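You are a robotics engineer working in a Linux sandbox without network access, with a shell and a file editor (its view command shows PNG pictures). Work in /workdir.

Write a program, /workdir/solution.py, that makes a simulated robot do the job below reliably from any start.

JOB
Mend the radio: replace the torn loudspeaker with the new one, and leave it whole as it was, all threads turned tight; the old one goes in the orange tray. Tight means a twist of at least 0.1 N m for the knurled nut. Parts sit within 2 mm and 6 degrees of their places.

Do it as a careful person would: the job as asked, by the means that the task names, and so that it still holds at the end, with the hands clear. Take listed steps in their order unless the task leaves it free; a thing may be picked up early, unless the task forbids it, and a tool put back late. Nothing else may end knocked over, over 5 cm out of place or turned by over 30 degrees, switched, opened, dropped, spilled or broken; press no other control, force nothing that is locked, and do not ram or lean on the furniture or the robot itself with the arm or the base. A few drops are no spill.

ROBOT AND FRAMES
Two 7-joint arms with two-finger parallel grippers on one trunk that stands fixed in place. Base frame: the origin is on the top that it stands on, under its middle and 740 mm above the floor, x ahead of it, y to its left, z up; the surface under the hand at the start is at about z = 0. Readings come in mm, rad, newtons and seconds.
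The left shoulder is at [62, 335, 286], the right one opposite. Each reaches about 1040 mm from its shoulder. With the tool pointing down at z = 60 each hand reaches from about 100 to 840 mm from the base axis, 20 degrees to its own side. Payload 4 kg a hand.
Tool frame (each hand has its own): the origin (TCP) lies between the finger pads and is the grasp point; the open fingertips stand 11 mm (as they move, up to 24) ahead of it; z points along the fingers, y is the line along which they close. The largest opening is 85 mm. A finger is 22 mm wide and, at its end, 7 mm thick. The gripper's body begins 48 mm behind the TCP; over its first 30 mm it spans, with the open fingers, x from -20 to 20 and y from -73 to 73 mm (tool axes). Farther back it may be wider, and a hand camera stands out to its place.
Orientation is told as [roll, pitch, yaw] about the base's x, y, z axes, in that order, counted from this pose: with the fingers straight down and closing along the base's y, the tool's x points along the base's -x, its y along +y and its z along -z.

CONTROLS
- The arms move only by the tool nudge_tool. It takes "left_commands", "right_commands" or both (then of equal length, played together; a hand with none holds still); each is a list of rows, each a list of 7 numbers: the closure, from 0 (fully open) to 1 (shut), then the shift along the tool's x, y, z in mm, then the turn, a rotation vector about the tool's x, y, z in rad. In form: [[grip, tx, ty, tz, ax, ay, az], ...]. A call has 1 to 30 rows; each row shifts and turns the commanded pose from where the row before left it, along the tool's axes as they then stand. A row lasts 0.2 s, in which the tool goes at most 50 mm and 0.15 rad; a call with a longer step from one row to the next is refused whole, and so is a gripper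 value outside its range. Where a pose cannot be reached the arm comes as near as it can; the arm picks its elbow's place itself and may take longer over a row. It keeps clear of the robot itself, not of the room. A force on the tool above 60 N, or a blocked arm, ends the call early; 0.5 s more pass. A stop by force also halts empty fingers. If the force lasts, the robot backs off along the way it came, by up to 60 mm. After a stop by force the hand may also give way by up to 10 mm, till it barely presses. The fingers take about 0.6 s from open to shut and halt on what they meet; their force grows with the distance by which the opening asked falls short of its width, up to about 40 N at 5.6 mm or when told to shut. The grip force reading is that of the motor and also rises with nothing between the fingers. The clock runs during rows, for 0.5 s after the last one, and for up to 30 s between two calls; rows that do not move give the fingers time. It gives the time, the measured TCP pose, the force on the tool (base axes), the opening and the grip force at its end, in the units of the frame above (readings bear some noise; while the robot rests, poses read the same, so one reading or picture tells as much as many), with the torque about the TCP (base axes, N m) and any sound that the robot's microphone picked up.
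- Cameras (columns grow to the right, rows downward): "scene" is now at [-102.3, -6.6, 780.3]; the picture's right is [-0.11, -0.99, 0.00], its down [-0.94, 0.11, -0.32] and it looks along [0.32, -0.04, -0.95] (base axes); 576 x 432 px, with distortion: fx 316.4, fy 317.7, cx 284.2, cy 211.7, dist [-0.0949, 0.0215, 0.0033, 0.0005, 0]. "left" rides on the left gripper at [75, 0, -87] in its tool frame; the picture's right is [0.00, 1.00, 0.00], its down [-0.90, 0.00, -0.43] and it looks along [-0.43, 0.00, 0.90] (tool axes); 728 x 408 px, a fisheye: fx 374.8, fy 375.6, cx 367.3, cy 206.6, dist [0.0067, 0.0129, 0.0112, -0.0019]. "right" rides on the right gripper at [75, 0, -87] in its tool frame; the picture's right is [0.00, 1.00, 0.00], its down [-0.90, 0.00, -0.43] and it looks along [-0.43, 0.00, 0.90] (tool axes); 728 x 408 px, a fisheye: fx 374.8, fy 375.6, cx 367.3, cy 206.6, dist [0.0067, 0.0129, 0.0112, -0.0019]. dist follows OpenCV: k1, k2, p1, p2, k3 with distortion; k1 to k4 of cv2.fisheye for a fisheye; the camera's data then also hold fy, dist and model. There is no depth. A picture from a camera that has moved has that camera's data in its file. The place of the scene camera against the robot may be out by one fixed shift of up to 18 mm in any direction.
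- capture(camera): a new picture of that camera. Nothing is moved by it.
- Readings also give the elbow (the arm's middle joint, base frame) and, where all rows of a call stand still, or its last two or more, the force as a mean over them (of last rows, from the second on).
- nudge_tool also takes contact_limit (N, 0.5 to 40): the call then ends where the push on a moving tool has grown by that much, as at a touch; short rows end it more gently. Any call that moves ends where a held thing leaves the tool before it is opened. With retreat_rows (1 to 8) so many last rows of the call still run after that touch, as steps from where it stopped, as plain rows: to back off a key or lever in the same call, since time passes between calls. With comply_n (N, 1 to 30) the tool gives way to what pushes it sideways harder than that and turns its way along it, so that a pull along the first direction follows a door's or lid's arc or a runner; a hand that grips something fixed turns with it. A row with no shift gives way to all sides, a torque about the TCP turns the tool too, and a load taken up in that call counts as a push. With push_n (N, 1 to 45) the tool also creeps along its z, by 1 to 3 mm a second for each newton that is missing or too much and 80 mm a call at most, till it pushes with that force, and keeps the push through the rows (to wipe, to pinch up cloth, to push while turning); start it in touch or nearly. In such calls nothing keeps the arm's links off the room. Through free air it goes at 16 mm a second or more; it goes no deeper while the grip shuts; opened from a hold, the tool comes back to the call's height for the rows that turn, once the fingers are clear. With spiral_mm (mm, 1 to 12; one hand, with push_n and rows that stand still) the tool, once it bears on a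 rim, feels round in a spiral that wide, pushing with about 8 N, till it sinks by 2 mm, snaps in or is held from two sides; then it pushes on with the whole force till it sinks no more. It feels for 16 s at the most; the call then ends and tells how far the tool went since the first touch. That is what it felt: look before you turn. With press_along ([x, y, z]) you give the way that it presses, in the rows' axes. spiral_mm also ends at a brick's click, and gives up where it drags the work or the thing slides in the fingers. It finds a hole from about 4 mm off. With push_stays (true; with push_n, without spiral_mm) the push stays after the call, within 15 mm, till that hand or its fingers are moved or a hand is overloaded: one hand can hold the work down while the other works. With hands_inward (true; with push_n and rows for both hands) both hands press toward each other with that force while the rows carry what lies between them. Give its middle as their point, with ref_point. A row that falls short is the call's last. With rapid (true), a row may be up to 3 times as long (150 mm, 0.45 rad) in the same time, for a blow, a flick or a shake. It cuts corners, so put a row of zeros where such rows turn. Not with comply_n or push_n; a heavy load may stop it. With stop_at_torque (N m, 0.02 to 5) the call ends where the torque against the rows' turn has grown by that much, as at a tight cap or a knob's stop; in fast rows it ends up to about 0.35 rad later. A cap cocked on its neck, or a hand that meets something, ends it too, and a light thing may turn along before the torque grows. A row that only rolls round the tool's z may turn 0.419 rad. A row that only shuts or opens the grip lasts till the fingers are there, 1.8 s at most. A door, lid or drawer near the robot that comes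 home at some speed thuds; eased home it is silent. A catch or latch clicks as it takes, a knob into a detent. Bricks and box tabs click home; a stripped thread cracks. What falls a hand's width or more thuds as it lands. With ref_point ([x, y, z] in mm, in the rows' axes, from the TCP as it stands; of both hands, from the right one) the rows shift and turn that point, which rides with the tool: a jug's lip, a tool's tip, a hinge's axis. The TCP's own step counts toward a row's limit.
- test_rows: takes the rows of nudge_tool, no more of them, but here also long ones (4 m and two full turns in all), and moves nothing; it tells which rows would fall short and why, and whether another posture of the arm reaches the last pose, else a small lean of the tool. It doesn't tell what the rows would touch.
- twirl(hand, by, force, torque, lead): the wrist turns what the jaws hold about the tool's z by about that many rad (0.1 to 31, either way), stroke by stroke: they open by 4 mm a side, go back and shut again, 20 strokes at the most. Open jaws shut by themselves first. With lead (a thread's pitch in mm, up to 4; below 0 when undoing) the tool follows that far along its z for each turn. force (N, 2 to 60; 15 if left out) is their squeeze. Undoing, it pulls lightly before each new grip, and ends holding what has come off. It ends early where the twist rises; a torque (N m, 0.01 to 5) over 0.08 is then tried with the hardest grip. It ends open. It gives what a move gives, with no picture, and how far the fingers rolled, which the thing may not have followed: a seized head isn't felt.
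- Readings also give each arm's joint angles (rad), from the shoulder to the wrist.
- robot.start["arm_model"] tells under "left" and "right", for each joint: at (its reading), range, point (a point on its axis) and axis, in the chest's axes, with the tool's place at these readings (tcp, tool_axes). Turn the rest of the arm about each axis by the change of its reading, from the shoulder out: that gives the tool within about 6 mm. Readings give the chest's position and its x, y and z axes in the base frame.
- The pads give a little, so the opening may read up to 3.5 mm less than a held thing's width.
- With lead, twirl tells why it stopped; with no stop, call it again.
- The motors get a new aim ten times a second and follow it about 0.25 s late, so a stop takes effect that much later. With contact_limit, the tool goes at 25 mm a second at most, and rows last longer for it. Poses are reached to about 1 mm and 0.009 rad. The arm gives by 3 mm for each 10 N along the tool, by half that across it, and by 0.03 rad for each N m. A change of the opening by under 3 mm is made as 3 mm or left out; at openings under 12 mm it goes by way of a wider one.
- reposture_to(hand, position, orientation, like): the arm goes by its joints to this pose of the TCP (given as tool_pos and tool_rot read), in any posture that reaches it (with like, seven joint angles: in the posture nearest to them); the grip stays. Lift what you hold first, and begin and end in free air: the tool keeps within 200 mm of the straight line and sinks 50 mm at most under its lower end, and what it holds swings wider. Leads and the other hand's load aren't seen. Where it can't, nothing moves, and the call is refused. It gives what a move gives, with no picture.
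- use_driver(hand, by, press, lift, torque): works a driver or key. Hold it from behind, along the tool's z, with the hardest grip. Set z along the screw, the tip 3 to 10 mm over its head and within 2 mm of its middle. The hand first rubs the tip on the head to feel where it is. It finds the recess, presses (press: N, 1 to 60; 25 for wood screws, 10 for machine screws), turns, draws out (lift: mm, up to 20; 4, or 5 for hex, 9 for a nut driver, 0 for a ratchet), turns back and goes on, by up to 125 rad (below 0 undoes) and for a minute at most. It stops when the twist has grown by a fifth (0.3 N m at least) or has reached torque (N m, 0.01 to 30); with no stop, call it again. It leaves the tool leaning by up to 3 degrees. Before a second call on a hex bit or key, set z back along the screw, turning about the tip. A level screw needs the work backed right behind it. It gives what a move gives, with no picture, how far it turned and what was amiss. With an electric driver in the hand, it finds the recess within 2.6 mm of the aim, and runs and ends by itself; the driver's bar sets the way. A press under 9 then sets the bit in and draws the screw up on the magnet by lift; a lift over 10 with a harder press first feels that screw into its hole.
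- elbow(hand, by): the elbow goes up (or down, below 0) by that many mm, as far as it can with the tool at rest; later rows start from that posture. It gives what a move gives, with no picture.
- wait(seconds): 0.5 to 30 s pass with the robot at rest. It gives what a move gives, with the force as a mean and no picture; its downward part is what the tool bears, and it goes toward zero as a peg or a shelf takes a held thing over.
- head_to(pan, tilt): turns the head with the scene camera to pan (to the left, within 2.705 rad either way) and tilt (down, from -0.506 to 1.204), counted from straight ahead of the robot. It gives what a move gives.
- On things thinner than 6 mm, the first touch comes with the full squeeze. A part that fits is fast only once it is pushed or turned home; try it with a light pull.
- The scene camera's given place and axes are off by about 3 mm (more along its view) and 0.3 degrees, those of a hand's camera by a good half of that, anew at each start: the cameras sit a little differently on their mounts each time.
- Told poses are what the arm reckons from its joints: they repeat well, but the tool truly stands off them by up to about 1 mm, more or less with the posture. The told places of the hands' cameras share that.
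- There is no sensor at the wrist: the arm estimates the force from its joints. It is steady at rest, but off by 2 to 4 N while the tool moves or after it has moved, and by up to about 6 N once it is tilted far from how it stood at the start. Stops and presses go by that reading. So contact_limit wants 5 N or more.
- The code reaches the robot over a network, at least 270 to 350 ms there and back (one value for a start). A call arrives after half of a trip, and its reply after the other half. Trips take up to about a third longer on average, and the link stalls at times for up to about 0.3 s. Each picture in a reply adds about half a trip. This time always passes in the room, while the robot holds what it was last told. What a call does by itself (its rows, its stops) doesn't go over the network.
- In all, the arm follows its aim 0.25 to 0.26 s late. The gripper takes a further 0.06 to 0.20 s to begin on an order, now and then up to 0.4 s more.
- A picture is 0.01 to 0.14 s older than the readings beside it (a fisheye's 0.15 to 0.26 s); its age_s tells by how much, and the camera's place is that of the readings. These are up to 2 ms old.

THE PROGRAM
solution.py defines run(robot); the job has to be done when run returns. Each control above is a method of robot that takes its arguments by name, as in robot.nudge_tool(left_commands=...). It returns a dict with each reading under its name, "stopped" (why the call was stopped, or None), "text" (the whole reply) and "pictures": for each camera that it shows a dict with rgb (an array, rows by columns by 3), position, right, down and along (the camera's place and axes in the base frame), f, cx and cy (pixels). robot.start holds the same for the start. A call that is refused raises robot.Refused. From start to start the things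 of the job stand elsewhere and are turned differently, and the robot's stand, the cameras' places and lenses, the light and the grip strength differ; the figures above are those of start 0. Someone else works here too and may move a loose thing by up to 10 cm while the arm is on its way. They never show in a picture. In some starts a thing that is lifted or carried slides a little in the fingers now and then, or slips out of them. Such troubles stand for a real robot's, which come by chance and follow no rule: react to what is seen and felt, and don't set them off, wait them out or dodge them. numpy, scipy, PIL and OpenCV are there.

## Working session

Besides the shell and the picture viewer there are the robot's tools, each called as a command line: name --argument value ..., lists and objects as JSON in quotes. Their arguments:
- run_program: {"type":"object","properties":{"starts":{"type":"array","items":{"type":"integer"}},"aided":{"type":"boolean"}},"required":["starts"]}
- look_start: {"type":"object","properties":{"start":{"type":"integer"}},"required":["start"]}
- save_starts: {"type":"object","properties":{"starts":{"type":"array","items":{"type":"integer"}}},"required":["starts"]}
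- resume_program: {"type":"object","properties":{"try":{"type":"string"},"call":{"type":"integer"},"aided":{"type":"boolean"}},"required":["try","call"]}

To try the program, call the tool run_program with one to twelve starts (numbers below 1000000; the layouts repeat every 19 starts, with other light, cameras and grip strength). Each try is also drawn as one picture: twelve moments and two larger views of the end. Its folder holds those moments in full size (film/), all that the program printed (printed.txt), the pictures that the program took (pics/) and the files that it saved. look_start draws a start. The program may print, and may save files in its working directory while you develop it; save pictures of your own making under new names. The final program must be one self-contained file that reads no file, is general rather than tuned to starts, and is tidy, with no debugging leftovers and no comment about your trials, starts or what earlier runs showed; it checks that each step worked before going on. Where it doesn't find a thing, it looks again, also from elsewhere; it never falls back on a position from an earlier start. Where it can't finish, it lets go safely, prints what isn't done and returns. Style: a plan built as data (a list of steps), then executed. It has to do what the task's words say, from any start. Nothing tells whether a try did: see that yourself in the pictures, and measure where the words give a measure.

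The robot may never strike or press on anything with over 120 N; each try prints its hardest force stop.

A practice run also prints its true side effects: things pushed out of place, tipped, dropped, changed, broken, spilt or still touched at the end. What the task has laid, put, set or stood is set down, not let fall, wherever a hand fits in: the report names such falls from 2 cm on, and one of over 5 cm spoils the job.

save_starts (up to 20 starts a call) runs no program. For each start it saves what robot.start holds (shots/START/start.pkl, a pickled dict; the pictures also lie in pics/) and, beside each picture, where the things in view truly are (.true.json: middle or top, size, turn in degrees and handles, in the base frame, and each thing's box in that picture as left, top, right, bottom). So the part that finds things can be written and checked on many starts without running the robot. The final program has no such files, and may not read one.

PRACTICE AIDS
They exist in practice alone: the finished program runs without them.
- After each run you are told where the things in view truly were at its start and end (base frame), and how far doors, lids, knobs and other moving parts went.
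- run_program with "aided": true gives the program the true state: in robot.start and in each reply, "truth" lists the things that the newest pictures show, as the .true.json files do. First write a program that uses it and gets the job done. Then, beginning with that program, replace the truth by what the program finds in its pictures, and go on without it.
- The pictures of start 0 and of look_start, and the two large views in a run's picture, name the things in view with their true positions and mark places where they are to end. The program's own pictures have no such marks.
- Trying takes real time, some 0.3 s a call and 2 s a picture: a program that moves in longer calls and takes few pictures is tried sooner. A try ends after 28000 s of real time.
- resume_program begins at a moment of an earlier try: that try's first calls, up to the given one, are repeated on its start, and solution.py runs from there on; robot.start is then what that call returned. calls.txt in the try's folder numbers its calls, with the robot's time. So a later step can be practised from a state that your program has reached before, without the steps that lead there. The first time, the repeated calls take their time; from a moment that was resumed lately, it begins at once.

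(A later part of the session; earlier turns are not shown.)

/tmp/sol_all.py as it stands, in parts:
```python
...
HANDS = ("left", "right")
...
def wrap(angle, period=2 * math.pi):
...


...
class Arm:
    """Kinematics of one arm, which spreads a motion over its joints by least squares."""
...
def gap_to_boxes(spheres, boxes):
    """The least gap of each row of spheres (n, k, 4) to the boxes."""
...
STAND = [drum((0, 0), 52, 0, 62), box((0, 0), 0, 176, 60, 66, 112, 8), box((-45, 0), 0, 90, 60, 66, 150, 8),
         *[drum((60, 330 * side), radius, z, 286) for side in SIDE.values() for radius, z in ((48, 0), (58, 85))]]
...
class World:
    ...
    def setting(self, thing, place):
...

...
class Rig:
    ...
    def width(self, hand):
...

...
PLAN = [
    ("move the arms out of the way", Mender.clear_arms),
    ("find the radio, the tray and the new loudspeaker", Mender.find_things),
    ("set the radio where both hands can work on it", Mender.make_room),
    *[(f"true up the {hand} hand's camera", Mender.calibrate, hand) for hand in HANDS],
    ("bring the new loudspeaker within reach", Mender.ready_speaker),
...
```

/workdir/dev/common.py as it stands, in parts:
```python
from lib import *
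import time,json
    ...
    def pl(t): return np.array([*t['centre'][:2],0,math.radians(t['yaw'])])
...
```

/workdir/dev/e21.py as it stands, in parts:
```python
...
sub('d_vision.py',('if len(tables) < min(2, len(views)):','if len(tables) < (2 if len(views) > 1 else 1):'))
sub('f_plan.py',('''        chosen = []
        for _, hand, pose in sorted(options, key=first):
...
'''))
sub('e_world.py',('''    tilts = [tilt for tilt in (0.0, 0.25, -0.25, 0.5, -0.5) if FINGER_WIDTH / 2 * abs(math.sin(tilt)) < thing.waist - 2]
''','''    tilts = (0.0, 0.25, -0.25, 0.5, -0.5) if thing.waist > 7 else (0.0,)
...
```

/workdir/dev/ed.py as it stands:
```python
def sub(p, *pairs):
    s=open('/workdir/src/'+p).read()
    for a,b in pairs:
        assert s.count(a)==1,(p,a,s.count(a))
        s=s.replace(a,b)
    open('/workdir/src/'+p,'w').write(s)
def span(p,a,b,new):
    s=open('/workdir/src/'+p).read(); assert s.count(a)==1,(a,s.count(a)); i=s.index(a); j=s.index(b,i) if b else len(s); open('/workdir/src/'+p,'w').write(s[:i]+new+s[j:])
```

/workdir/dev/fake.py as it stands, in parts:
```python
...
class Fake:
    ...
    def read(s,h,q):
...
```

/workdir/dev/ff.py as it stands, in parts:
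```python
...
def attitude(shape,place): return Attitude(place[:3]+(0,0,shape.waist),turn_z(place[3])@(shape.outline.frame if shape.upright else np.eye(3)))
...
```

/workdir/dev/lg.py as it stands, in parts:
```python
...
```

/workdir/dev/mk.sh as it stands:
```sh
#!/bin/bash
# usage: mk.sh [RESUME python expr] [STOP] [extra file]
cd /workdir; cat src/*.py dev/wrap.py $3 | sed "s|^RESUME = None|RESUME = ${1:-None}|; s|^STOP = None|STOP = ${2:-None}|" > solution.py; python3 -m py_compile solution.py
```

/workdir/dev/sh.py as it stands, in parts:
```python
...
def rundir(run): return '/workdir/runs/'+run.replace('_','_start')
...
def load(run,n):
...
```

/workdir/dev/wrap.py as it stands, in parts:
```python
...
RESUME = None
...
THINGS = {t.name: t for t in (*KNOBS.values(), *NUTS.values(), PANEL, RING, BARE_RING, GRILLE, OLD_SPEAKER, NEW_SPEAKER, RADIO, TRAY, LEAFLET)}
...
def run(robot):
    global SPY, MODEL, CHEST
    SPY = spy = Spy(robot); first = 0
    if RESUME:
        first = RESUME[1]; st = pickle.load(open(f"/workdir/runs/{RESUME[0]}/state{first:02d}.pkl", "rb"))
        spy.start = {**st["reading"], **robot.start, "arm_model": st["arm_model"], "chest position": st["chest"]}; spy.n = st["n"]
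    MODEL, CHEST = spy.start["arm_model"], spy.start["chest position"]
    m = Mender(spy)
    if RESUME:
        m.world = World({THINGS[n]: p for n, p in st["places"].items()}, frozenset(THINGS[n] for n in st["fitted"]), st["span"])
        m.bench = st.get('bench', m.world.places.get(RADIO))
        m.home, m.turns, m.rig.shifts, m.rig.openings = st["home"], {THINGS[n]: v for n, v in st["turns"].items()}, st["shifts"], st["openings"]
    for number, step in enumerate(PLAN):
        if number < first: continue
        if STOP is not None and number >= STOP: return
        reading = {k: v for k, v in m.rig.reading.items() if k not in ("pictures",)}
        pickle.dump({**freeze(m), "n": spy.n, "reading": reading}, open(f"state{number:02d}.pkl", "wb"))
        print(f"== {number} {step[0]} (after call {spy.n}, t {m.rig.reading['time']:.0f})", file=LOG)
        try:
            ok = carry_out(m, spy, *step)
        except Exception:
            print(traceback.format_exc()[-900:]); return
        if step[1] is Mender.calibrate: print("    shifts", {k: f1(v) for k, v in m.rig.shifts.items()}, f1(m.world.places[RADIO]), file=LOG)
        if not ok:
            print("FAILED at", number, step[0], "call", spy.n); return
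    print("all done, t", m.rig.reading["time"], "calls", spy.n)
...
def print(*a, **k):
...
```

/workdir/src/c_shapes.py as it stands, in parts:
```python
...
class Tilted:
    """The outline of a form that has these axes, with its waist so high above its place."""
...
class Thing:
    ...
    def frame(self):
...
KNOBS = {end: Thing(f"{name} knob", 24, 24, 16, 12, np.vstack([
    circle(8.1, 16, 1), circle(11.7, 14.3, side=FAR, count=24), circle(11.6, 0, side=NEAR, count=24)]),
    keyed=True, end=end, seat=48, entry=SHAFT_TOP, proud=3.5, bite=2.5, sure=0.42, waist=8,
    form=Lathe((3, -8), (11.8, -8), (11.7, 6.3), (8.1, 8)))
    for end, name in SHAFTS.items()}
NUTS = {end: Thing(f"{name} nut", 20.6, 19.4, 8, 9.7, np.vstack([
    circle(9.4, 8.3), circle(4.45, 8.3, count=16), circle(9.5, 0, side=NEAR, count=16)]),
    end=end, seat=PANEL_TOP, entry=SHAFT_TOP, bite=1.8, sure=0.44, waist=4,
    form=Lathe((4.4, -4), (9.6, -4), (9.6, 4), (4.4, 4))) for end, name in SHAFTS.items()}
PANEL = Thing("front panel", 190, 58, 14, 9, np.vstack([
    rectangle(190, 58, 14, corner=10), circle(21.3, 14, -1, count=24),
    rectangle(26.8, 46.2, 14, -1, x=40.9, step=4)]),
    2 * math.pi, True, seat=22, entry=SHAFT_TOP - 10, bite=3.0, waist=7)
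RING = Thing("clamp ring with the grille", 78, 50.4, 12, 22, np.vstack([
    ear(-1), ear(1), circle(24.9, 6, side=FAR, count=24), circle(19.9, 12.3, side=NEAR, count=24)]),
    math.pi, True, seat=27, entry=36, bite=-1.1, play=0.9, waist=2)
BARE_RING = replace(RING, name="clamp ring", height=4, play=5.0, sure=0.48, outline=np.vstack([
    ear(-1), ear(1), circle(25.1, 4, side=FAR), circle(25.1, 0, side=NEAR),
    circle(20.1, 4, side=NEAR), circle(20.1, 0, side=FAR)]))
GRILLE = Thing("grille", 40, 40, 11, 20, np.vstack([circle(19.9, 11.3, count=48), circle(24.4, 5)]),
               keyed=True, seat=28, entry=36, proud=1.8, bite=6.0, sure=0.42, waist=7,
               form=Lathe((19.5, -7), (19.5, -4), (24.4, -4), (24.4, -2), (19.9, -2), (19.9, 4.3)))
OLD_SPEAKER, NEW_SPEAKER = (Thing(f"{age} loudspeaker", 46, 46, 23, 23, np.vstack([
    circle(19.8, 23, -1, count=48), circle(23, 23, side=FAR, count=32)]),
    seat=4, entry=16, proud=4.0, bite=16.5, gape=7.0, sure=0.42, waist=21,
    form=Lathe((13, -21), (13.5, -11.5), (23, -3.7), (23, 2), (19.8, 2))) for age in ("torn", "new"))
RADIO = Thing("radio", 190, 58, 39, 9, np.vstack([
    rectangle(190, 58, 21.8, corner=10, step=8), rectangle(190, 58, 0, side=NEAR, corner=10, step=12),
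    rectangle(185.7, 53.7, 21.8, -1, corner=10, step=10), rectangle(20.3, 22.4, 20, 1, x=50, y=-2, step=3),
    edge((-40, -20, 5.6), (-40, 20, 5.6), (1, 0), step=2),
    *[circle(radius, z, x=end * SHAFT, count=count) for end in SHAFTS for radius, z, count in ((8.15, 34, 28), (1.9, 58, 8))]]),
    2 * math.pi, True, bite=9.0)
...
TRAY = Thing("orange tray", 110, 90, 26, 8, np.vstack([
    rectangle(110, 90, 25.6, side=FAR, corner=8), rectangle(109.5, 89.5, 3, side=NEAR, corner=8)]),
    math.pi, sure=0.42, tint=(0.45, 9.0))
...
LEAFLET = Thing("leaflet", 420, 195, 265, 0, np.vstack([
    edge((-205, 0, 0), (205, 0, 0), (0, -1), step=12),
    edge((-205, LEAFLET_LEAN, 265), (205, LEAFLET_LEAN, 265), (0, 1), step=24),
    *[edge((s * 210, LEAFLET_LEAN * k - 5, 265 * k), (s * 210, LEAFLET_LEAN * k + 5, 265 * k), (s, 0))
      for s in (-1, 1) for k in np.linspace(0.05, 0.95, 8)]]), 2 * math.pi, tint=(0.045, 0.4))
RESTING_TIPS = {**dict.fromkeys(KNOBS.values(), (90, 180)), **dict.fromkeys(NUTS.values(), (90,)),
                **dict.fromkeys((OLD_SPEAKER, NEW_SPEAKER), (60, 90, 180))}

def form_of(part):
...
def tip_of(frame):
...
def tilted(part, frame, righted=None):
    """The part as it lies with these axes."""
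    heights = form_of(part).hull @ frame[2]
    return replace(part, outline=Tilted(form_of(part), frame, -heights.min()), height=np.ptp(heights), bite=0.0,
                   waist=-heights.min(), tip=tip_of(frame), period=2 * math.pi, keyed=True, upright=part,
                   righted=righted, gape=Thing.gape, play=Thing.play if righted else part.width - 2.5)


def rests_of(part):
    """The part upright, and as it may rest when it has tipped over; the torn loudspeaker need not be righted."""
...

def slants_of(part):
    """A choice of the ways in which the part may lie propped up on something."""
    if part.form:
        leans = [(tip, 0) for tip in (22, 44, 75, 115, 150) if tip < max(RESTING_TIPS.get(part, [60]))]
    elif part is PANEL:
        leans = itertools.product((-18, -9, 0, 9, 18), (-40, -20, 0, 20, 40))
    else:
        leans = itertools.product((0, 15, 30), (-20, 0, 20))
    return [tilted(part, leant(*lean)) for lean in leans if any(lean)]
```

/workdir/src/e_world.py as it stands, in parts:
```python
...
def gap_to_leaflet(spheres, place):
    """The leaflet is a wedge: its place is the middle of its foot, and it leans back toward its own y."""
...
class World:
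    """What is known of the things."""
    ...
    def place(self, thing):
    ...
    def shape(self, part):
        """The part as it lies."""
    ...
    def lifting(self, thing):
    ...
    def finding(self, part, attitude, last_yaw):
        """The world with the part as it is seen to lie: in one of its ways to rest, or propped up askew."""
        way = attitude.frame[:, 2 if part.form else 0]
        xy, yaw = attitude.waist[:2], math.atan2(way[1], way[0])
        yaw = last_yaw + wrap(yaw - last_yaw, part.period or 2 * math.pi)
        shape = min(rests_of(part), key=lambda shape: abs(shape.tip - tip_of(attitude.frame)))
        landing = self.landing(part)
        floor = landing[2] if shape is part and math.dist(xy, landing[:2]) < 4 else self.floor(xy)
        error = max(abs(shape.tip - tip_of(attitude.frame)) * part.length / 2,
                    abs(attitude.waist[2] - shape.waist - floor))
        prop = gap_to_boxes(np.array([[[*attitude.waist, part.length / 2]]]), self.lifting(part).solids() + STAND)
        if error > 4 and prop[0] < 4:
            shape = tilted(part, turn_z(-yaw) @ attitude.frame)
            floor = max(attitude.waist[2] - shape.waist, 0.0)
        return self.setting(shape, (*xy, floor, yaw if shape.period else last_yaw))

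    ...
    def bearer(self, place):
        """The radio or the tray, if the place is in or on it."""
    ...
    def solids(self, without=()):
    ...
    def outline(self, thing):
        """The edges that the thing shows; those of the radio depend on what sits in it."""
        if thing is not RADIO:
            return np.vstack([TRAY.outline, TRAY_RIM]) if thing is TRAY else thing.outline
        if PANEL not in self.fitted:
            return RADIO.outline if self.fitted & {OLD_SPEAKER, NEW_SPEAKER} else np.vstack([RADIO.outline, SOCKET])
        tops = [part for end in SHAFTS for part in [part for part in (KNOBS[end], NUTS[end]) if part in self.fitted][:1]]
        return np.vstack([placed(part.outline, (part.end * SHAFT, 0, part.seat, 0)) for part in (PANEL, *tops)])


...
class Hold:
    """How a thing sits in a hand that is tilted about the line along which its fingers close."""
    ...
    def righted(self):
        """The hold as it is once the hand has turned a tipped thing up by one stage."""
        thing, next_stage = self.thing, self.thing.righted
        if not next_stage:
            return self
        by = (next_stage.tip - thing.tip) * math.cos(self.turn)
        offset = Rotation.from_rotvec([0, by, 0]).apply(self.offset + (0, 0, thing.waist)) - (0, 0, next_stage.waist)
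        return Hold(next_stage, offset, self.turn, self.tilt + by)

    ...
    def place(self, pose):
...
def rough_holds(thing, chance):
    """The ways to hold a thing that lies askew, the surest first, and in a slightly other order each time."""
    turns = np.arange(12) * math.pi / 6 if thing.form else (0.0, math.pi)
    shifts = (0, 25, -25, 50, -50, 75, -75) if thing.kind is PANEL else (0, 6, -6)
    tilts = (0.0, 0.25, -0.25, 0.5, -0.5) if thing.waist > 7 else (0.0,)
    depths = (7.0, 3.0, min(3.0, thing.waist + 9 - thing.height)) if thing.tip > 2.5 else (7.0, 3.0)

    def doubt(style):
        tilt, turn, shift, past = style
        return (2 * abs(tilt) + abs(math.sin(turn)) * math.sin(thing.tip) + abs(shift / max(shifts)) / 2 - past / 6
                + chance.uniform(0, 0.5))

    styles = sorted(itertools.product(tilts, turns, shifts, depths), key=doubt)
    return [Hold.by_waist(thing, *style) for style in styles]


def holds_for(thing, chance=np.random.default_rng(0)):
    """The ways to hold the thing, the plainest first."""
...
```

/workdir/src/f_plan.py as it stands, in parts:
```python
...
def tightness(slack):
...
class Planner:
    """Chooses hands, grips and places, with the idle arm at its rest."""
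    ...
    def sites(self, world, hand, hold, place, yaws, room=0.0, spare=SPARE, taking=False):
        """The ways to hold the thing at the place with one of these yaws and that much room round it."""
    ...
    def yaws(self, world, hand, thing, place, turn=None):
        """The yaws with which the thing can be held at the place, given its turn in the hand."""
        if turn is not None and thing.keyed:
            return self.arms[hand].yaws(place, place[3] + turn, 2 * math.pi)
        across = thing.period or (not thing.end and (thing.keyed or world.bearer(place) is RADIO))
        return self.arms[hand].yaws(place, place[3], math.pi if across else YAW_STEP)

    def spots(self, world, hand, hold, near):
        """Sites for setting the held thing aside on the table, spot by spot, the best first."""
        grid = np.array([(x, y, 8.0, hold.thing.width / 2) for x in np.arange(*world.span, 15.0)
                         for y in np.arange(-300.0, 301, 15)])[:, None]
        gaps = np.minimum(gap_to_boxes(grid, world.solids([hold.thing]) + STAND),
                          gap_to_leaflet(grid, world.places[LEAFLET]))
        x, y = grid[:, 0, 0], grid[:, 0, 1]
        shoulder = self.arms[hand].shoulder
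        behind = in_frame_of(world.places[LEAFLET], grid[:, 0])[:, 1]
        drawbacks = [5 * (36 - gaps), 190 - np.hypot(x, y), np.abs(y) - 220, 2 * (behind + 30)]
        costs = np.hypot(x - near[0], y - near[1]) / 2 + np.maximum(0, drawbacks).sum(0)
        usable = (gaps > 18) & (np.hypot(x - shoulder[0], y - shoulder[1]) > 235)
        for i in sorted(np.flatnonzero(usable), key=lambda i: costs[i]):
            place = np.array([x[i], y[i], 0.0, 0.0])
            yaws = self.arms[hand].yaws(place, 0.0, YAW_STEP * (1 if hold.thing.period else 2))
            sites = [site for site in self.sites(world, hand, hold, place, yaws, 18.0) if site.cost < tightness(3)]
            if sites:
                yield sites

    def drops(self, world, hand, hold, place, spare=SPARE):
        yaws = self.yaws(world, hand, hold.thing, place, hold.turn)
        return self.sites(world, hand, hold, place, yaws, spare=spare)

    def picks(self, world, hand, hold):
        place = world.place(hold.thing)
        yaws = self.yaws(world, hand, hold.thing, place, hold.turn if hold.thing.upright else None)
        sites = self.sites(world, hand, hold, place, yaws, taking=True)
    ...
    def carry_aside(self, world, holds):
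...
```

```bash
cd /workdir/dev; python3 lg.py 032_9 214 285 | grep -v "^    see" | cut -c1-190 | awk 'NR<75'; python3 - <<'E'
from sh import *
import glob
for f in sorted(glob.glob(rundir('032_9')+'/v*.pkl'))[-1:]:
    print([t for t in pickle.load(open(f,'rb'))['truth'] if 'grille' in t['name']])
E
```

```text
214 t735 r 1r  [233.1 165.0 20.9 0 0 -1.57] F[0.0 1.5 4.1] Mz0.03 w50.6
215 t737 r 9r cl16 [232.7 164.2 58.7 0 0 -1.57] F[-1.2 1.2 -0.4] Mz-0.14 w50.6
216 t741 r 11r  [214.7 -1.7 92.2 0 0 -1.56] F[-0.1 1.0 0.7] Mz0.05 w48.6
!! While trying to put back the clamp ring with the grille: the clamp ring slipped out of the fingers.
217 t744 r 12r  [217.3 179.5 58.5 0 0 -0.52] F[-1.1 0.2 1.5] Mz0.22 w48.6
218 capture right case 215,-2 z0 y90 | loudspeaker 215,-2 z4 y169 | ring 231,39 z14 y66 TILT18 | grille 218,180 z36 y149 | panel 143,-149 z0 y105| knob 249,-149 z0 y60| knob 127,75 z0 y90 | 
219 t751 r 15r cl6 [218.2 181.1 23.0 0 0 -0.53] F[1.0 0.4 2.9] Mz0.12 w48.6 TOUCH12
220 t753 r 8r cl6 [218.2 180.1 23.0 0 0 -0.52] F[0.3 0.3 2.0] Mz0.02 w48.6 TOUCH6
221 t755 r 1r  [218.2 180.2 22.9 0 0 -0.52] F[0.2 0.5 1.4] Mz0.03 w61.1
222 t757 r 2r  [217.5 179.8 62.1 0 0 -0.52] F[-0.8 0.7 0.1] Mz0.02 w61.1
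223 t759 r 6r  [245.2 65.0 241.2 0.01 0 -0.52] F[0.0 1.4 0.0] Mz0.02 w30.4
224 t763 repos r 0r  [359.8 -319.8 420.2 0 0 -2.62] F[0.7 1.3 -0.4] Mz0.04 w30.4
225 t767 r 13r  [282.7 80.8 164.5 0 0 -3.13] F[0.1 0.3 0.5] Mz0.02 w70.4
226 capture right case 215,-2 z0 y90 | loudspeaker 215,-2 z4 y169 | ring 231,39 z14 y66 TILT18 | grille 219,180 z0 y149 | panel 143,-149 z0 y105| knob 249,-149 z0 y60| knob 127,75 z0 y90 | l
227 t770 r 12r  [224.1 140.8 165.3 0 0 -1.57] F[0.5 -0.5 0.6] Mz0.01 w70.4
228 capture right case 215,-2 z0 y90 | loudspeaker 215,-2 z4 y169 | ring 231,39 z14 y66 TILT18 | grille 219,180 z0 y149 | panel 143,-149 z0 y105| knob 249,-149 z0 y60| knob 127,75 z0 y90 | l
229 t774 r 12r  [163.0 81.4 165.6 0.01 0 0] F[0.6 1.3 0.4] Mz0 w70.4
230 capture right case 215,-2 z0 y90 | loudspeaker 215,-2 z4 y169 | ring 231,39 z14 y66 TILT18 | grille 219,180 z0 y149 | panel 143,-149 z0 y105| knob 249,-149 z0 y60| knob 127,75 z0 y90 | l
    attitudes clamp ring x1 at [223.7 80.9 0.0 1.57] 6s: [230.9 37.8 27.9] tip 18 yaw 66 score 0.61 | [230.9 37.8 27.9] tip 18 yaw 66 score 0.61 | [236.6 36.0 24.5] tip 16 yaw 76 score 0.33
    attitudes clamp ring x8 at [223.7 80.9 0.0 1.57] 28s: [230.9 37.8 27.9] tip 18 yaw 66 score 0.61 | [230.9 37.8 27.9] tip 18 yaw 66 score 0.61 | [230.9 37.8 27.9] tip 18 yaw 66 score 0.61
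231 t810 r 23r  [292.0 37.7 165.3 0 -0.01 3.14] F[-1.9 1.1 0.3] Mz0.06 w70.4
232 capture right case 215,-2 z0 y90 | loudspeaker 215,-2 z4 y169 | ring 231,39 z14 y66 TILT18 | grille 219,180 z0 y149 | panel 143,-149 z0 y105| knob 249,-149 z0 y60| knob 127,75 z0 y90 | t
233 t814 r 12r  [230.6 97.3 164.3 0 0 -1.57] F[0.4 -0.4 1.6] Mz0.08 w70.4
234 capture right case 215,-2 z0 y90 | loudspeaker 215,-2 z4 y169 | ring 231,39 z14 y66 TILT18 | grille 219,180 z0 y149 | panel 143,-149 z0 y105| knob 249,-149 z0 y60| knob 127,75 z0 y90 | l
235 t818 r 12r  [170.7 38.2 166.3 0 0.01 0] F[0.8 0.4 1.9] Mz0.05 w70.4
236 capture right case 215,-2 z0 y90 | loudspeaker 215,-2 z4 y169 | ring 231,39 z14 y66 TILT18 | grille 219,180 z0 y149 | panel 143,-149 z0 y105| knob 249,-149 z0 y60| knob 127,75 z0 y90 | l
    suspect clamp ring: [230.6 38.1 27.8] tip 19 yaw 66 score 0.63
!! found clamp ring [230.6 38.1 27.8] tip 19 yaw 66 score 0.63 as tip 19 askew True at [230.6 38.1 17.9 1.16]
237 t821 r 7r  [-52.0 195.6 164.1 0 0 0] F[0.5 0.0 1.6] Mz-0.01 w70.4
238 capture right case 215,-2 z0 y90 | loudspeaker 215,-2 z4 y169 | ring 231,39 z14 y66 TILT18 | grille 219,180 z0 y149 | panel 143,-149 z0 y105| knob 249,-149 z0 y60| knob 127,75 z0 y90 | l
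239 t826 r 15r  [231.8 37.2 91.5 0 0 -1.99] F[-0.3 0.5 0.9] Mz0.06 w62.4
    grasp clamp ring right tilt 0 turn -3.14 offset [0.0 0.0 -21.2] waist 9.9
240 t829 r 14r cl6 [230.2 38.7 39.0 0 0 -1.98] F[-0.1 1.5 1.4] Mz0.12 w62.1
241 t831 r 1r  [230.8 39.1 41.1 0 0 -1.98] F[1.3 1.0 5.0] Mz0.01 w49.3
242 t835 r 15r cl16 [229.6 38.2 90.2 0 0 -1.98] F[0.9 0.9 -1.6] Mz-0.09 w49.3
243 t839 r 13r  [7.1 195.4 63.0 0 0 -0.78] F[0.6 0.5 1.5] Mz0.01 w49.3
244 capture right case 216,1 z0 y92 | loudspeaker 216,0 z4 y168 | ring 8,196 z36 y135 TILT19 | grille 219,180 z0 y149 | panel 143,-149 z0 y105| knob 249,-149 z0 y60| knob 127,75 z0 y90 | tra
245 t844 r 21r cl6 [8.0 195.6 21.7 0.01 0 -0.79] F[-0.5 0.8 2.6] Mz0.19 w49.3 TOUCH14
246 t847 r 10r {'push_n': 8 [8.0 196.4 21.3 0.01 0 -0.79] F[-0.4 -0.7 7.7] Mz0.18 w49.3
247 t848 r 1r  [8.1 196.4 21.3 0.01 0 -0.79] F[-0.4 1.1 2.0] Mz0.20 w62.7
248 t850 r 2r  [8.4 195.8 58.2 0 0 -0.79] F[0.6 0.4 0.9] Mz0.05 w62.7
249 t852 r 6r  [-52.0 195.8 165.6 0 0 0.01] F[-0.1 1.2 0.3] Mz0.02 w70.1
250 capture right case 216,1 z0 y92 | loudspeaker 216,0 z4 y168 | ring 9,196 z0 y136 | grille 219,180 z0 y149 | panel 143,-149 z0 y105| knob 249,-149 z0 y60| knob 127,75 z0 y90 | loudspeaker
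251 t858 r 27r  [68.6 135.1 164.7 0 0 2.61] F[-1.1 1.0 0.2] Mz0.02 w70.1
252 capture right case 216,1 z0 y92 | loudspeaker 216,0 z4 y168 | ring 9,196 z0 y136 | grille 219,180 z0 y149 | panel 143,-149 z0 y105| knob 249,-149 z0 y60| knob 127,75 z0 y90 | loudspeaker
253 t863 r 16r  [-51.6 194.7 164.6 0.01 0 -1.56] F[1.2 0.1 1.1] Mz0.11 w70.1
254 capture right case 216,1 z0 y92 | loudspeaker 216,0 z4 y168 | ring 9,196 z0 y136 | grille 219,180 z0 y149 | panel 143,-149 z0 y105| knob 249,-149 z0 y60| knob 127,75 z0 y90 | loudspeaker
    attitudes clamp ring x1 at [8.7 195.7 0.0 2.36] 4s: [7.9 195.6 0.8] tip 1 yaw 136 score 0.65 | [7.9 195.6 0.8] tip 1 yaw 136 score 0.65 | [51.5 198.4 0.1] tip 5 yaw 52 score 0.21
    attitudes clamp ring x8 at [8.7 195.7 0.0 2.36] 24s: [7.9 195.7 0.8] tip 1 yaw -44 score 0.65 | [7.9 195.7 0.8] tip 1 yaw -44 score 0.65 | [7.9 195.7 0.9] tip 2 yaw 136 score 0.65
255 t894 r 12r  [-51.3 196.2 164.4 0 0 -0.01] F[-0.6 0.7 1.2] Mz0.06 w70.1
256 capture right case 216,1 z0 y92 | loudspeaker 216,0 z4 y168 | ring 9,196 z0 y136 | grille 219,180 z0 y149 | panel 143,-149 z0 y105| knob 249,-149 z0 y60| knob 127,75 z0 y90 | loudspeaker
257 t901 r 27r  [67.2 135.3 164.5 0 -0.01 2.61] F[-0.2 0.7 0.0] Mz-0.03 w70.1
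258 capture right case 216,1 z0 y92 | loudspeaker 216,0 z4 y168 | ring 9,196 z0 y136 | grille 219,180 z0 y149 | panel 143,-149 z0 y105| knob 249,-149 z0 y60| knob 127,75 z0 y90 | loudspeaker
259 t906 r 16r  [-52.0 195.9 164.4 0.01 -0.01 -1.57] F[0.9 1.4 0.9] Mz0.05 w70.1
260 capture right case 216,1 z0 y92 | loudspeaker 216,0 z4 y168 | ring 9,196 z0 y136 | grille 219,180 z0 y149 | panel 143,-149 z0 y105| knob 249,-149 z0 y60| knob 127,75 z0 y90 | loudspeaker
    suspect clamp ring: [8.2 195.7 0.9] tip 1 yaw -44 score 0.64
!! found clamp ring [8.2 195.7 0.9] tip 1 yaw -44 score 0.64 as tip 0 askew False at [8.2 195.7 0.0 2.37]
261 t909 r 6r  [6.9 195.4 59.0 0 0 -0.78] F[-0.5 -0.2 2.0] Mz0.14 w62.7
262 capture right case 216,1 z0 y92 | loudspeaker 216,0 z4 y168 | ring 9,196 z0 y136 | grille 219,180 z0 y149 | panel 143,-149 z0 y105| knob 249,-149 z0 y60| knob 127,75 z0 y90 | loudspeaker
263 t913 r 13r cl6 [7.9 194.8 18.1 0 0 -0.78] F[0.6 -0.5 4.3] Mz0.08 w62.7
264 t916 r 4r {'push_n': 4 [7.6 195.7 21.1 0 0 -0.78] F[-0.5 0.2 4.0] Mz0.01 w50.6
265 t917 r 1r  [7.6 195.7 21.1 0 0 -0.78] F[-0.6 0.1 3.9] Mz0 w50.6
266 t919 r 9r cl16 [8.3 195.7 59.0 0 0 -0.78] F[0.2 0.4 0.3] Mz-0.10 w50.6
267 t923 r 14r  [214.1 -3.4 91.5 0 -0.01 -1.56] F[0.2 -0.4 2.7] Mz0.11 w50.6
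268 capture right case 216,1 z0 y92 | loudspeaker 216,0 z4 y168 | ring 214,-4 z71 y91 | grille 219,180 z0 y149 | panel 143,-149 z0 y105| knob 249,-149 z0 y60| knob 127,75 z0 y90 | loudspeake
269 t925 r 1r  [216.7 1.1 91.7 0 0.01 -1.53] F[-0.5 -0.3 1.5] Mz0.05 w50.6
270 t928 r 10r cl6 [214.6 1.6 61.2 0 0 -1.53] F[0.4 0.1 1.7] Mz0.14 w50.6
271 t931 r 12r cl6 [215.8 0.9 48.0 0 0 -1.53] F[0.3 -1.1 2.3] Mz0.09 w50.6 TOUCH11
272 t932 r 1r  [215.8 0.9 47.9 0 0 -1.53] F[0.5 -0.9 2.2] Mz0.09 w62.4
273 t933 r 2r  [215.2 0.9 93.3 0.01 0 -1.53] F[-0.1 2.6 -0.3] Mz-0.10 w62.4
274 t936 r 10r  [219.3 180.2 66.9 -0.01 0 -0.52] F[0.5 0.1 1.5] Mz0.04 w52.5
275 capture right case 216,1 z0 y92 | loudspeaker 216,0 z4 y168 | ring 216,1 z27 y92 | grille 219,180 z0 y149 | panel 143,-149 z0 y105| knob 249,-149 z0 y60| knob 127,75 z0 y90 | loudspeaker
276 t943 r 11r cl6 [218.8 179.4 27.8 0 0.01 -0.53] F[0.2 0.4 2.3] Mz0.18 w52.5
277 t945 r 1r  [218.5 179.7 28.2 0 0 -0.53] F[0.8 0.7 1.7] Mz0.13 w41.9
[{'name': 'speaker grille', 'centre': [217.0, 178.0, 6.0], 'size': [49.0, 49.0, 11.0], 'yaw': 149.0, 'tilt': 0, 'foot_top_z': [0.0, 11.0]}]
```

```bash
cd /workdir; sed -i 's/GRILLE = Thing("grille", 40, 40, 11, 20,/GRILLE = Thing("grille", 49, 41.9, 11, 20,/' src/c_shapes.py; dev/mk.sh '("031_start9",14)' 16
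```

```text
(no output)
```

resume_program --try "031_start9" --call 209 --aided true

```text
start 9: the program ran to its end; ended at 1006 s after 94 calls; force stops 0; side effects: none; picture: runs/033_start9/film.png
truly, at the start (base frame, mm): radio case middle [233.0, 89.0, 29.0], turned 96.0 degrees; new loudspeaker middle [-1.0, 126.0, 12.0], turned 167.0 degrees; speaker grille middle [233.0, 89.0, 34.0], turned 96.0 degrees; radio front panel middle [233.0, 89.0, 29.0], turned 96.0 degrees; knurled nut middle [240.0, 19.0, 40.0], turned 96.0 degrees; radio knob middle [240.0, 19.0, 56.0], turned 96.0 degrees; knurled nut middle [226.0, 158.0, 40.0], turned 96.0 degrees; radio knob middle [226.0, 158.0, 56.0], turned 96.0 degrees; orange tray top [120.0, 190.0, 4.0], turned 90.0 degrees; orange tray middle [120.0, 190.0, 13.0], turned 90.0 degrees
truly, at the end (base frame, mm): radio case middle [215.0, -2.0, 29.0], turned 90.0 degrees; clamp ring middle [215.0, -1.0, 29.0], turned 91.0 degrees; speaker grille middle [216.0, -1.0, 34.0], turned 90.0 degrees; radio front panel middle [215.0, -1.0, 29.0], turned 90.0 degrees; knurled nut middle [143.0, 30.0, 4.0], turned 16.0 degrees; radio knob middle [249.0, -149.0, 8.0], turned 60.0 degrees; knurled nut middle [247.0, -209.0, 4.0], turned 150.0 degrees; radio knob middle [127.0, 75.0, 8.0], turned 90.0 degrees; torn loudspeaker middle [118.0, 191.0, 16.0], turned 45.0 degrees; orange tray top [120.0, 190.0, 4.0], turned 90.0 degrees; orange tray middle [120.0, 190.0, 13.0], turned 90.0 degrees; leaflet middle [-164.0, 21.0, 133.0], turned 90.0 degrees
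While trying to put back the clamp ring with the grille: the clamp ring slipped out of the fingers.
found clamp ring [237.5 122.6 0.6] tip 1 yaw 120 score 0.58 as tip 0 askew False at [237.5 122.6 0.0 2.09]
While trying to put back the clamp ring with the grille: no hand can carry the clamp ring from where it is.
found clamp ring [7.2 194.6 1.1] tip 1 yaw 135 score 0.60 as tip 0 askew False at [7.2 194.6 0.0 2.36]
```

```bash
cd /workdir; python3 - <<'E'
s=open('dev/wrap.py').read()
s=s.replace('''    for number, step in enumerate(PLAN):
        if number < first: continue''','''    if RESUME and len(RESUME) > 2:
        spy.n = RESUME[4]; t = THINGS[RESUME[2]]; m.world = m.world.setting(t, (*RESUME[3][:2], 0, RESUME[3][2])); m.lost.add(t)
        m.rig.openings = {h: 0.0 if m.rig.width(h) < 3 else m.rig.width(h) for h in HANDS}
    for number, step in enumerate(PLAN):
        if number < first: continue''')
open('dev/wrap.py','w').write(s)
E
for r in 2 3 4 8; do echo "031_$r:"; grep -E -A2 "DROP" runs/031_start$r/log.txt | tail -3 | cut -c1-110; grep "^==" runs/031_start$r/log.txt | tail -2; done; dev/mk.sh '("031_start2",7,"tuning knob",(230.5,70.5,-2.59),82)' 8
```

```text
031_2:
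!! DROP tuning knob 0.7 [230.5 70.5 77.5 -2.59]
83 t218 nudge r 1r  [230.3 70.8 103.5 -0.00 0.00 -1.28] F[0.4 0.7 -0.6] Mz0.17 w30.0 q[ 1.   0.6 -0.2  1.8  0.
84 t220 nudge r 1r  [230.3 70.8 103.5 -0.00 0.00 -1.28] F[0.3 0.7 -0.5] Mz0.16 w0.0 q[ 1.   0.6 -0.2  1.8  0.1
== 6 pull off the volume knob (after call 50, t 123)
== 7 pull off the tuning knob (after call 68, t 174)
031_3:
!! DROP torn loudspeaker 0.5 [164.9 -34.1 50.3 -1.45]
187 t642 nudge l 1r  [164.9 -34.0 90.5 0.00 -0.00 1.69] F[0.2 1.1 1.4] Mz0.01 w52.5 q[ 1.   0.5 -0.4  2.   0.3
188 t644 nudge l 1r  [164.9 -34.0 90.4 0.00 -0.00 1.69] F[0.2 1.1 1.4] Mz-0.01 w0.0 q[ 1.   0.5 -0.4  2.   0.3
== 11 lift out the clamp ring with the grille (after call 165, t 584)
== 12 lay the torn loudspeaker in the tray (after call 179, t 624)
031_4:
!! DROP front panel 0.3 [217.7 110.4 87.6 -2.25]
246 t784 nudge r 1r  [217.7 110.4 108.8 -0.00 0.00 -2.25] F[-1.2 0.5 0.7] Mz-0.21 w64.0 q[ 1.   0.6 -0.3  1.7 
247 t786 nudge r 1r  [217.7 110.5 108.8 -0.00 0.00 -2.25] F[-1.0 0.5 0.7] Mz-0.21 w0.0 q[ 1.   0.6 -0.3  1.7  
== 14 put back the clamp ring with the grille (after call 220, t 720)
== 15 put back the front panel (after call 235, t 756)
031_8:
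!! DROP torn loudspeaker 0.0 [182.8 -13.5 67.5 -1.29]
161 t585 nudge l 1r  [182.8 -14.0 107.3 -0.00 0.00 1.86] F[-0.5 1.3 1.3] Mz0.08 w52.5 q[ 0.9  0.5 -0.4  2.1  0
162 t587 nudge l 1r  [182.8 -14.0 107.2 -0.00 0.00 1.86] F[-0.5 1.3 1.3] Mz0.08 w0.0 q[ 0.9  0.5 -0.4  2.1  0.
== 11 lift out the clamp ring with the grille (after call 140, t 529)
== 12 lay the torn loudspeaker in the tray (after call 152, t 560)
```

```bash
cd /workdir; dev/mk.sh '("031_start2",7,"tuning knob",(230.5,70.5,-2.59),84)' 8
```

```text
(no output)
```

resume_program --try "031_start2" --call 84 --aided true

```text
start 2: the program ran to its end; ended at 931 s after 183 calls; force stops 0; side effects: none; picture: runs/034_start2/film.png
truly, at the start (base frame, mm): radio case middle [140.0, 35.0, 29.0], turned -118.0 degrees; new loudspeaker middle [6.0, 217.0, 12.0], turned 106.0 degrees; speaker grille middle [140.0, 35.0, 34.0], turned -118.0 degrees; radio front panel middle [140.0, 35.0, 29.0], turned -118.0 degrees; knurled nut middle [172.0, 97.0, 40.0], turned -118.0 degrees; radio knob middle [172.0, 97.0, 56.0], turned -118.0 degrees; knurled nut middle [108.0, -27.0, 40.0], turned -118.0 degrees; radio knob middle [108.0, -27.0, 56.0], turned -118.0 degrees; orange tray top [80.0, -190.0, 4.0], turned -90.0 degrees; leaflet middle [350.0, 33.0, 133.0], turned -94.0 degrees
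truly, at the end (base frame, mm): radio case middle [190.0, 0.0, 29.0], turned -90.0 degrees; new loudspeaker middle [58.0, 195.0, 12.0], turned 107.0 degrees; speaker grille middle [190.0, 0.0, 34.0], turned -90.0 degrees; radio front panel middle [190.0, 0.0, 29.0], turned -90.0 degrees; knurled nut middle [190.0, 70.0, 40.0], turned -90.0 degrees; radio knob middle [120.0, -89.0, 8.0], turned -104.0 degrees; knurled nut middle [190.0, -70.0, 40.0], turned -90.0 degrees; radio knob middle [209.0, 138.0, 8.0], turned -152.0 degrees; orange tray top [80.0, -190.0, 4.0], turned -90.0 degrees; leaflet middle [350.0, 33.0, 133.0], turned -94.0 degrees; orange tray middle [80.0, -190.0, 13.0], turned -90.0 degrees
found tuning knob [231.8 57.6 12.9] tip 129 yaw -30 score 0.55 as tip 129 askew True at [231.8 57.6 0.0 -3.53]
found tuning knob [202.1 134.6 6.8] tip 178 yaw 151 score 0.68 as tip 180 askew False at [202.1 134.6 0.0 -5.26]
While trying to pull off the tuning knob: no hand can carry the tuning knob from where it is.
found tuning knob [209.2 135.7 7.0] tip 177 yaw 145 score 0.62 as tip 180 askew False at [209.2 135.7 0.0 -5.31]
While trying to pull off the tuning knob: no hand can carry the tuning knob from where it is.
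found tuning knob [209.0 136.6 7.5] tip 178 yaw -153 score 0.64 as tip 180 askew False at [209.0 136.6 0.0 -5.47]
While trying to pull off the tuning knob: no hand can carry the tuning knob from where it is.
found tuning knob [209.1 135.2 7.2] tip 178 yaw -7 score 0.64 as tip 180 askew False at [209.1 135.2 0.0 -5.40]
While trying to pull off the tuning knob: no hand can carry the tuning knob from where it is.
found tuning knob [208.0 137.5 6.8] tip 179 yaw 51 score 0.66 as tip 180 askew False at [208.0 137.5 0.0 -4.56]
While trying to pull off the tuning knob: no hand can carry the tuning knob from where it is.
found tuning knob [209.4 135.6 7.4] tip 178 yaw -153 score 0.65 as tip 180 askew False at [209.4 135.6 0.0 -5.13]
While trying to pull off the tuning knob: no hand can carry the tuning knob from where it is.
found tuning knob [208.6 138.1 6.9] tip 177 yaw 170 score 0.65 as tip 180 askew False at [208.6 138.1 0.0 -5.28]
While trying to pull off the tuning knob: no hand can carry the tuning knob from where it is.
FAILED at 7 pull off the tuning knob call 267
```

```bash
cd /workdir; dev/mk.sh '("031_start8",12,"torn loudspeaker",(182.8,-13.5,-1.29),162)' 14
```

```text
(no output)
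```

resume_program --try "031_start8" --call 162 --aided true

```text
start 8: the program ran to its end; ended at 782 s after 53 calls; force stops 0; side effects: none; picture: runs/035_start8/film.png
truly, at the start (base frame, mm): radio case middle [180.0, -14.0, 29.0], turned -75.0 degrees; new loudspeaker middle [135.0, 177.0, 12.0], turned 63.0 degrees; speaker grille middle [180.0, -14.0, 34.0], turned -75.0 degrees; radio front panel middle [180.0, -14.0, 29.0], turned -75.0 degrees; knurled nut middle [162.0, 53.0, 40.0], turned -75.0 degrees; radio knob middle [162.0, 53.0, 56.0], turned -75.0 degrees; knurled nut middle [198.0, -82.0, 40.0], turned -75.0 degrees; radio knob middle [198.0, -82.0, 56.0], turned -75.0 degrees; orange tray top [130.0, -190.0, 4.0], turned -90.0 degrees; leaflet middle [364.0, -37.0, 133.0], turned -90.0 degrees; orange tray middle [130.0, -190.0, 13.0], turned -90.0 degrees
truly, at the end (base frame, mm): radio case middle [188.0, -13.0, 29.0], turned -73.0 degrees; new loudspeaker middle [188.0, -14.0, 16.0], turned 79.0 degrees; clamp ring middle [220.0, 209.0, 2.0], turned -90.0 degrees; speaker grille middle [220.0, 209.0, 7.0], turned -90.0 degrees; radio front panel middle [40.0, 163.0, 7.0], turned -59.0 degrees; knurled nut middle [221.0, -150.0, 4.0], turned -15.0 degrees; radio knob middle [222.0, 121.0, 8.0], turned -76.0 degrees; knurled nut middle [133.0, -75.0, 4.0], turned 90.0 degrees; radio knob middle [236.0, 44.0, 8.0], turned 105.0 degrees; torn loudspeaker middle [130.0, -190.0, 16.0], turned -66.0 degrees; orange tray top [130.0, -190.0, 4.0], turned -90.0 degrees; leaflet middle [364.0, -37.0, 133.0], turned -90.0 degrees; orange tray middle [130.0, -190.0, 13.0], turned -90.0 degrees
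found torn loudspeaker [189.5 -12.0 14.3] tip 180 yaw 171 score 0.63 as tip 180 askew True at [189.5 -12.0 12.2 -2.96]
found torn loudspeaker [132.3 -188.7 4.8] tip 176 yaw 118 score 0.53 as tip 180 askew True at [132.3 -188.7 4.0 -0.14]
```

```bash
cd /workdir/dev; cat > e22.py <<'E'
from ed import *
sub('c_shapes.py',('''    heights = form_of(part).hull @ frame[2]
    return replace(part, outline=Tilted(form_of(part), frame, -heights.min()), height=np.ptp(heights), bite=0.0,
                   waist=-heights.min(), tip=tip_of(frame), period=2 * math.pi, keyed=True, upright=part,
                   righted=righted, gape=Thing.gape, play=Thing.play if righted else part.width - 2.5)
''','''    heights, level = form_of(part).hull @ frame[2], bool(part.form) and abs(frame[2, 2]) > 0.998
    return replace(part, outline=Tilted(form_of(part), frame, -heights.min()), height=np.ptp(heights), bite=0.0,
                   waist=-heights.min(), tip=tip_of(frame), period=0.0 if level else 2 * math.pi, keyed=not level,
                   upright=part, righted=righted, gape=Thing.gape, play=Thing.play if righted else part.width - 2.5)
'''),
('''def slants_of(part):''','''def nearest_rest(part, tip):
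    return min(rests_of(part), key=lambda shape: abs(shape.tip - tip))


def slants_of(part):'''))
sub('e_world.py',('''        shape = min(rests_of(part), key=lambda shape: abs(shape.tip - tip_of(attitude.frame)))
        landing = self.landing(part)
''','''        shape, landing = nearest_rest(part, tip_of(attitude.frame)), self.landing(part)
'''),
('''        by = (next_stage.tip - thing.tip) * math.cos(self.turn)
''','''        turn = self.turn if thing.period else math.pi * (self.tilt < 0)
        by = (next_stage.tip - thing.tip) * math.cos(turn)
'''),
('return Hold(next_stage, offset, self.turn, self.tilt + by)','return Hold(next_stage, offset, turn, self.tilt + by)'),
('''    turns = np.arange(12) * math.pi / 6 if thing.form else (0.0, math.pi)
''','''    turns = np.arange(0, thing.period + 0.1, math.pi / 6 if thing.form else math.pi)[:-1] if thing.period else (0.0,)
'''))
sub('f_plan.py',('''        across = thing.period or (not thing.end and (thing.keyed or world.bearer(place) is RADIO))
''','''        across = thing.period or thing is GRILLE or (thing in SPEAKERS and world.bearer(place) is RADIO)
'''),
('''        drawbacks = [5 * (36 - gaps),''','''        drawbacks = [5 * ((60 if hold.thing.upright else 36) - gaps),'''),
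('''            sites = [site for site in self.sites(world, hand, hold, place, yaws, 18.0) if site.cost < tightness(3)]
            if sites:
                yield sites
''','''            sites = [site for site in self.sites(world, hand, hold, place, yaws, 18.0)
                     if site.cost < tightness(3) and self.can_right(world, site)]
            if sites:
                yield sites

    def can_right(self, world, site):
        """Whether a thing that is still tipped over when it is left at the site can be taken up there to be righted."""
        rest = nearest_rest(site.hold.thing.kind, site.hold.thing.tip)
        world = world.setting(rest, site.hold.place(site.low))
        return not rest.righted or any(self.picks(world, hand, hold) for hold in holds_for(rest) for hand in HANDS)
'''))
sub('c_shapes.py',('OLD_SPEAKER, NEW_SPEAKER = (Thing(','SPEAKERS = OLD_SPEAKER, NEW_SPEAKER = tuple(Thing('),
('**dict.fromkeys((OLD_SPEAKER, NEW_SPEAKER), (60, 90, 180))','**dict.fromkeys(SPEAKERS, (60, 90, 180))'))
sub('e_world.py',('if self.fitted & {OLD_SPEAKER, NEW_SPEAKER} else','if self.fitted & set(SPEAKERS) else'))
E
python3 e22.py
cat > rt.py <<'E'
"""planner-only righting test on saved states"""
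from common import *
import glob
THINGS = {t.name: t for t in (*KNOBS.values(), *NUTS.values(), PANEL, RING, BARE_RING, GRILLE, OLD_SPEAKER, NEW_SPEAKER, RADIO, TRAY, LEAFLET)}
def load(run,step):
    st=pickle.load(open(f'/workdir/runs/{run}/state{step:02d}.pkl','rb'))
    W=World({THINGS[n]:p for n,p in st['places'].items()},frozenset(THINGS[n] for n in st['fitted']),st['span'])
    return W,Planner({h:Arm(h,st['arm_model'][h],np.array(st['chest'])) for h in HANDS})
if __name__=='__main__':
  rng=np.random.default_rng(int(sys.argv[1])); runs=sorted(os.path.basename(os.path.dirname(f)) for f in glob.glob('/workdir/runs/02[89]*/state21.pkl'))
  for k in range(int(sys.argv[2])):
    run=rng.choice(runs); step,part=[(7,KNOBS[1]),(9,NUTS[1]),(13,NEW_SPEAKER),(16,NUTS[-1]),(20,KNOBS[-1])][rng.integers(5)]
    W,P=load(run,step); W=W.lifting(part); rests=rests_of(part); shape=rests[rng.integers(1,len(rests))]
    while True:
        xy=W.places[RADIO][:2]+rng.normal(0,70,2); s=np.array([[[*xy,8,part.length/2]]])
        if gap_to_boxes(s,W.solids()+STAND)[0]>0 and gap_to_leaflet(s,W.places[LEAFLET])[0]>0 and W.span[0]+10<xy[0]<W.span[1]-10: break
    W=W.setting(shape,(*xy,0,rng.uniform(-3,3))); log=[]; t0=time.time()
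    for _ in range(8):
        t=W.shape(part)
        if t is part: break
        c=P.carry_aside(W,holds_for(t))
        if not c and not t.askew:
            log.append('x'); t=tilted(part,t.frame); W=W.setting(t,W.place(W.shape(part))); c=P.carry_aside(W,holds_for(t))
        if not c: log.append('STUCK'); break
        pick,drop=c; pl=drop.hold.place(drop.low); nx=nearest_rest(part,drop.hold.thing.tip); W=W.setting(nx,pl); log.append(f'{math.degrees(nx.tip):.0f}@{pl[0]:.0f},{pl[1]:.0f}')
    print(run,step,part.name,f'{math.degrees(shape.tip):.0f}@',xy.round(),log,'OK' if W.shape(part) is part else 'FAIL',f'{time.time()-t0:.0f}s',flush=True)
E
(timeout 500 python3 rt.py 1 14 > /tmp/f1.txt 2>&1 & timeout 500 python3 rt.py 2 14 > /tmp/f2.txt 2>&1; wait); cat /tmp/f1.txt /tmp/f2.txt | cut -c1-170
```

```text
028_start8 13 new loudspeaker 180@ [131. -25.] ['x', '180@-5,-195', '90@-5,-195', '60@-5,-195', '0@10,-195'] OK 1s
029_start24 7 tuning knob 90@ [159. -18.] ['x', '90@-23,-135', '0@-8,-210'] OK 1s
028_start10 9 tuning nut 90@ [  17. -117.] ['x', '90@0,-195', '0@105,-255'] OK 1s
029_start24 9 tuning nut 90@ [259.  46.] ['x', 'STUCK'] FAIL 1s
029_start23 13 new loudspeaker 90@ [139.  13.] ['x', '90@-9,210', '60@-9,210', 'x', '60@-9,210', '0@6,210'] OK 2s
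028_start10 16 volume nut 90@ [259.  30.] ['x', '90@165,180', 'x', '90@165,180', 'x', '90@165,180', 'x', '90@165,180', 'x', '90@165,180', 'x', '90@165,180', 'x', '90@165,
029_start17 13 new loudspeaker 180@ [114.  -3.] ['90@-5,-195', '60@-5,-195', '0@10,-195'] OK 0s
028_start3 9 tuning nut 90@ [237. -87.] ['x', '90@-8,-195', '0@7,-195'] OK 1s
028_start4 7 tuning knob 180@ [169.  -3.] ['x', '180@11,-195', '90@11,-165', 'x', '90@11,-195', 'x', '90@11,-195', '0@11,-165'] OK 3s
029_start22 7 tuning knob 180@ [122.  85.] ['x', '180@17,195', '90@17,180', 'x', '90@17,195', '0@77,225'] OK 1s
029_start23 20 volume knob 90@ [265.  83.] ['x', '90@246,165', 'x', '90@246,165', 'x', '90@246,165', 'x', '90@246,165', 'x', '90@246,165', 'x', '90@246,165', 'x', '90@246
029_start17 20 volume knob 90@ [113. 127.] ['x', '90@115,150', '0@310,-300'] OK 1s
028_start4 7 tuning knob 180@ [164.  30.] ['x', '180@11,-195', '90@11,-165', 'x', '90@11,-195', 'x', '90@11,-195', '0@11,-165'] OK 3s
028_start3 9 tuning nut 90@ [50. 70.] ['x', '90@22,180', '0@-8,255'] OK 1s
029_start22 9 tuning nut 90@ [ 51. 189.] ['x', '90@17,195', '0@17,195'] OK 1s
029_start25 7 tuning knob 180@ [136. -27.] ['x', '180@10,-195', 'x', '180@10,-195', 'x', '180@10,-195', 'x', '180@10,-195', 'x', '180@10,-195', 'x', '180@10,-195', 'x', '
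028_start10 13 new loudspeaker 90@ [152. -62.] ['x', '90@225,300', '60@225,300', 'x', '60@225,300', 'x', '60@225,300', 'x', '60@225,300', 'x', '60@225,300', 'x', '60@225,
029_start17 9 tuning nut 90@ [82. 82.] ['x', '90@10,180', 'x', '90@10,195', '0@10,195'] OK 1s
029_start16 13 new loudspeaker 60@ [288. 168.] ['0@163,255'] OK 0s
029_start23 16 volume nut 90@ [161.  46.] ['x', '90@171,165', 'x', '90@171,165', 'x', '90@171,165', 'x', '90@171,165', 'x', '90@171,165', 'x', '90@171,165', 'x', '90@171,
028_start6 16 volume nut 90@ [79. 19.] ['x', '90@55,180', '0@55,180'] OK 1s
029_start16 9 tuning nut 90@ [163.  34.] ['x', '90@178,270', '0@43,-195'] OK 1s
028_start11 13 new loudspeaker 180@ [115. -19.] ['x', 'STUCK'] FAIL 0s
028_start8 20 volume knob 90@ [153. 117.] ['x', '90@145,150', 'x', '90@145,150', 'x', '90@145,150', 'x', '90@145,150', 'x', '90@145,150', 'x', '90@145,150', 'x', '90@145,
028_start10 7 tuning knob 90@ [139.  41.] ['x', '90@180,300', 'x', '90@180,300', 'x', '90@180,300', 'x', '90@180,300', 'x', '90@180,300', 'x', '90@180,300', 'x', '90@180,
028_start3 16 volume nut 90@ [179. -11.] ['x', '90@112,150', 'x', '90@112,150', 'x', '90@112,150', 'x', '90@112,150', 'x', '90@112,150', 'x', '90@112,150', 'x', '90@112,1
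029_start22 20 volume knob 90@ [165.  79.] ['x', '90@122,150', 'x', '90@122,150', 'x', '90@122,150', 'x', '90@122,150', 'x', '90@122,150', 'x', '90@122,150', 'x', '90@122
029_start16 13 new loudspeaker 180@ [108.  48.] ['x', 'STUCK'] FAIL 0s
```

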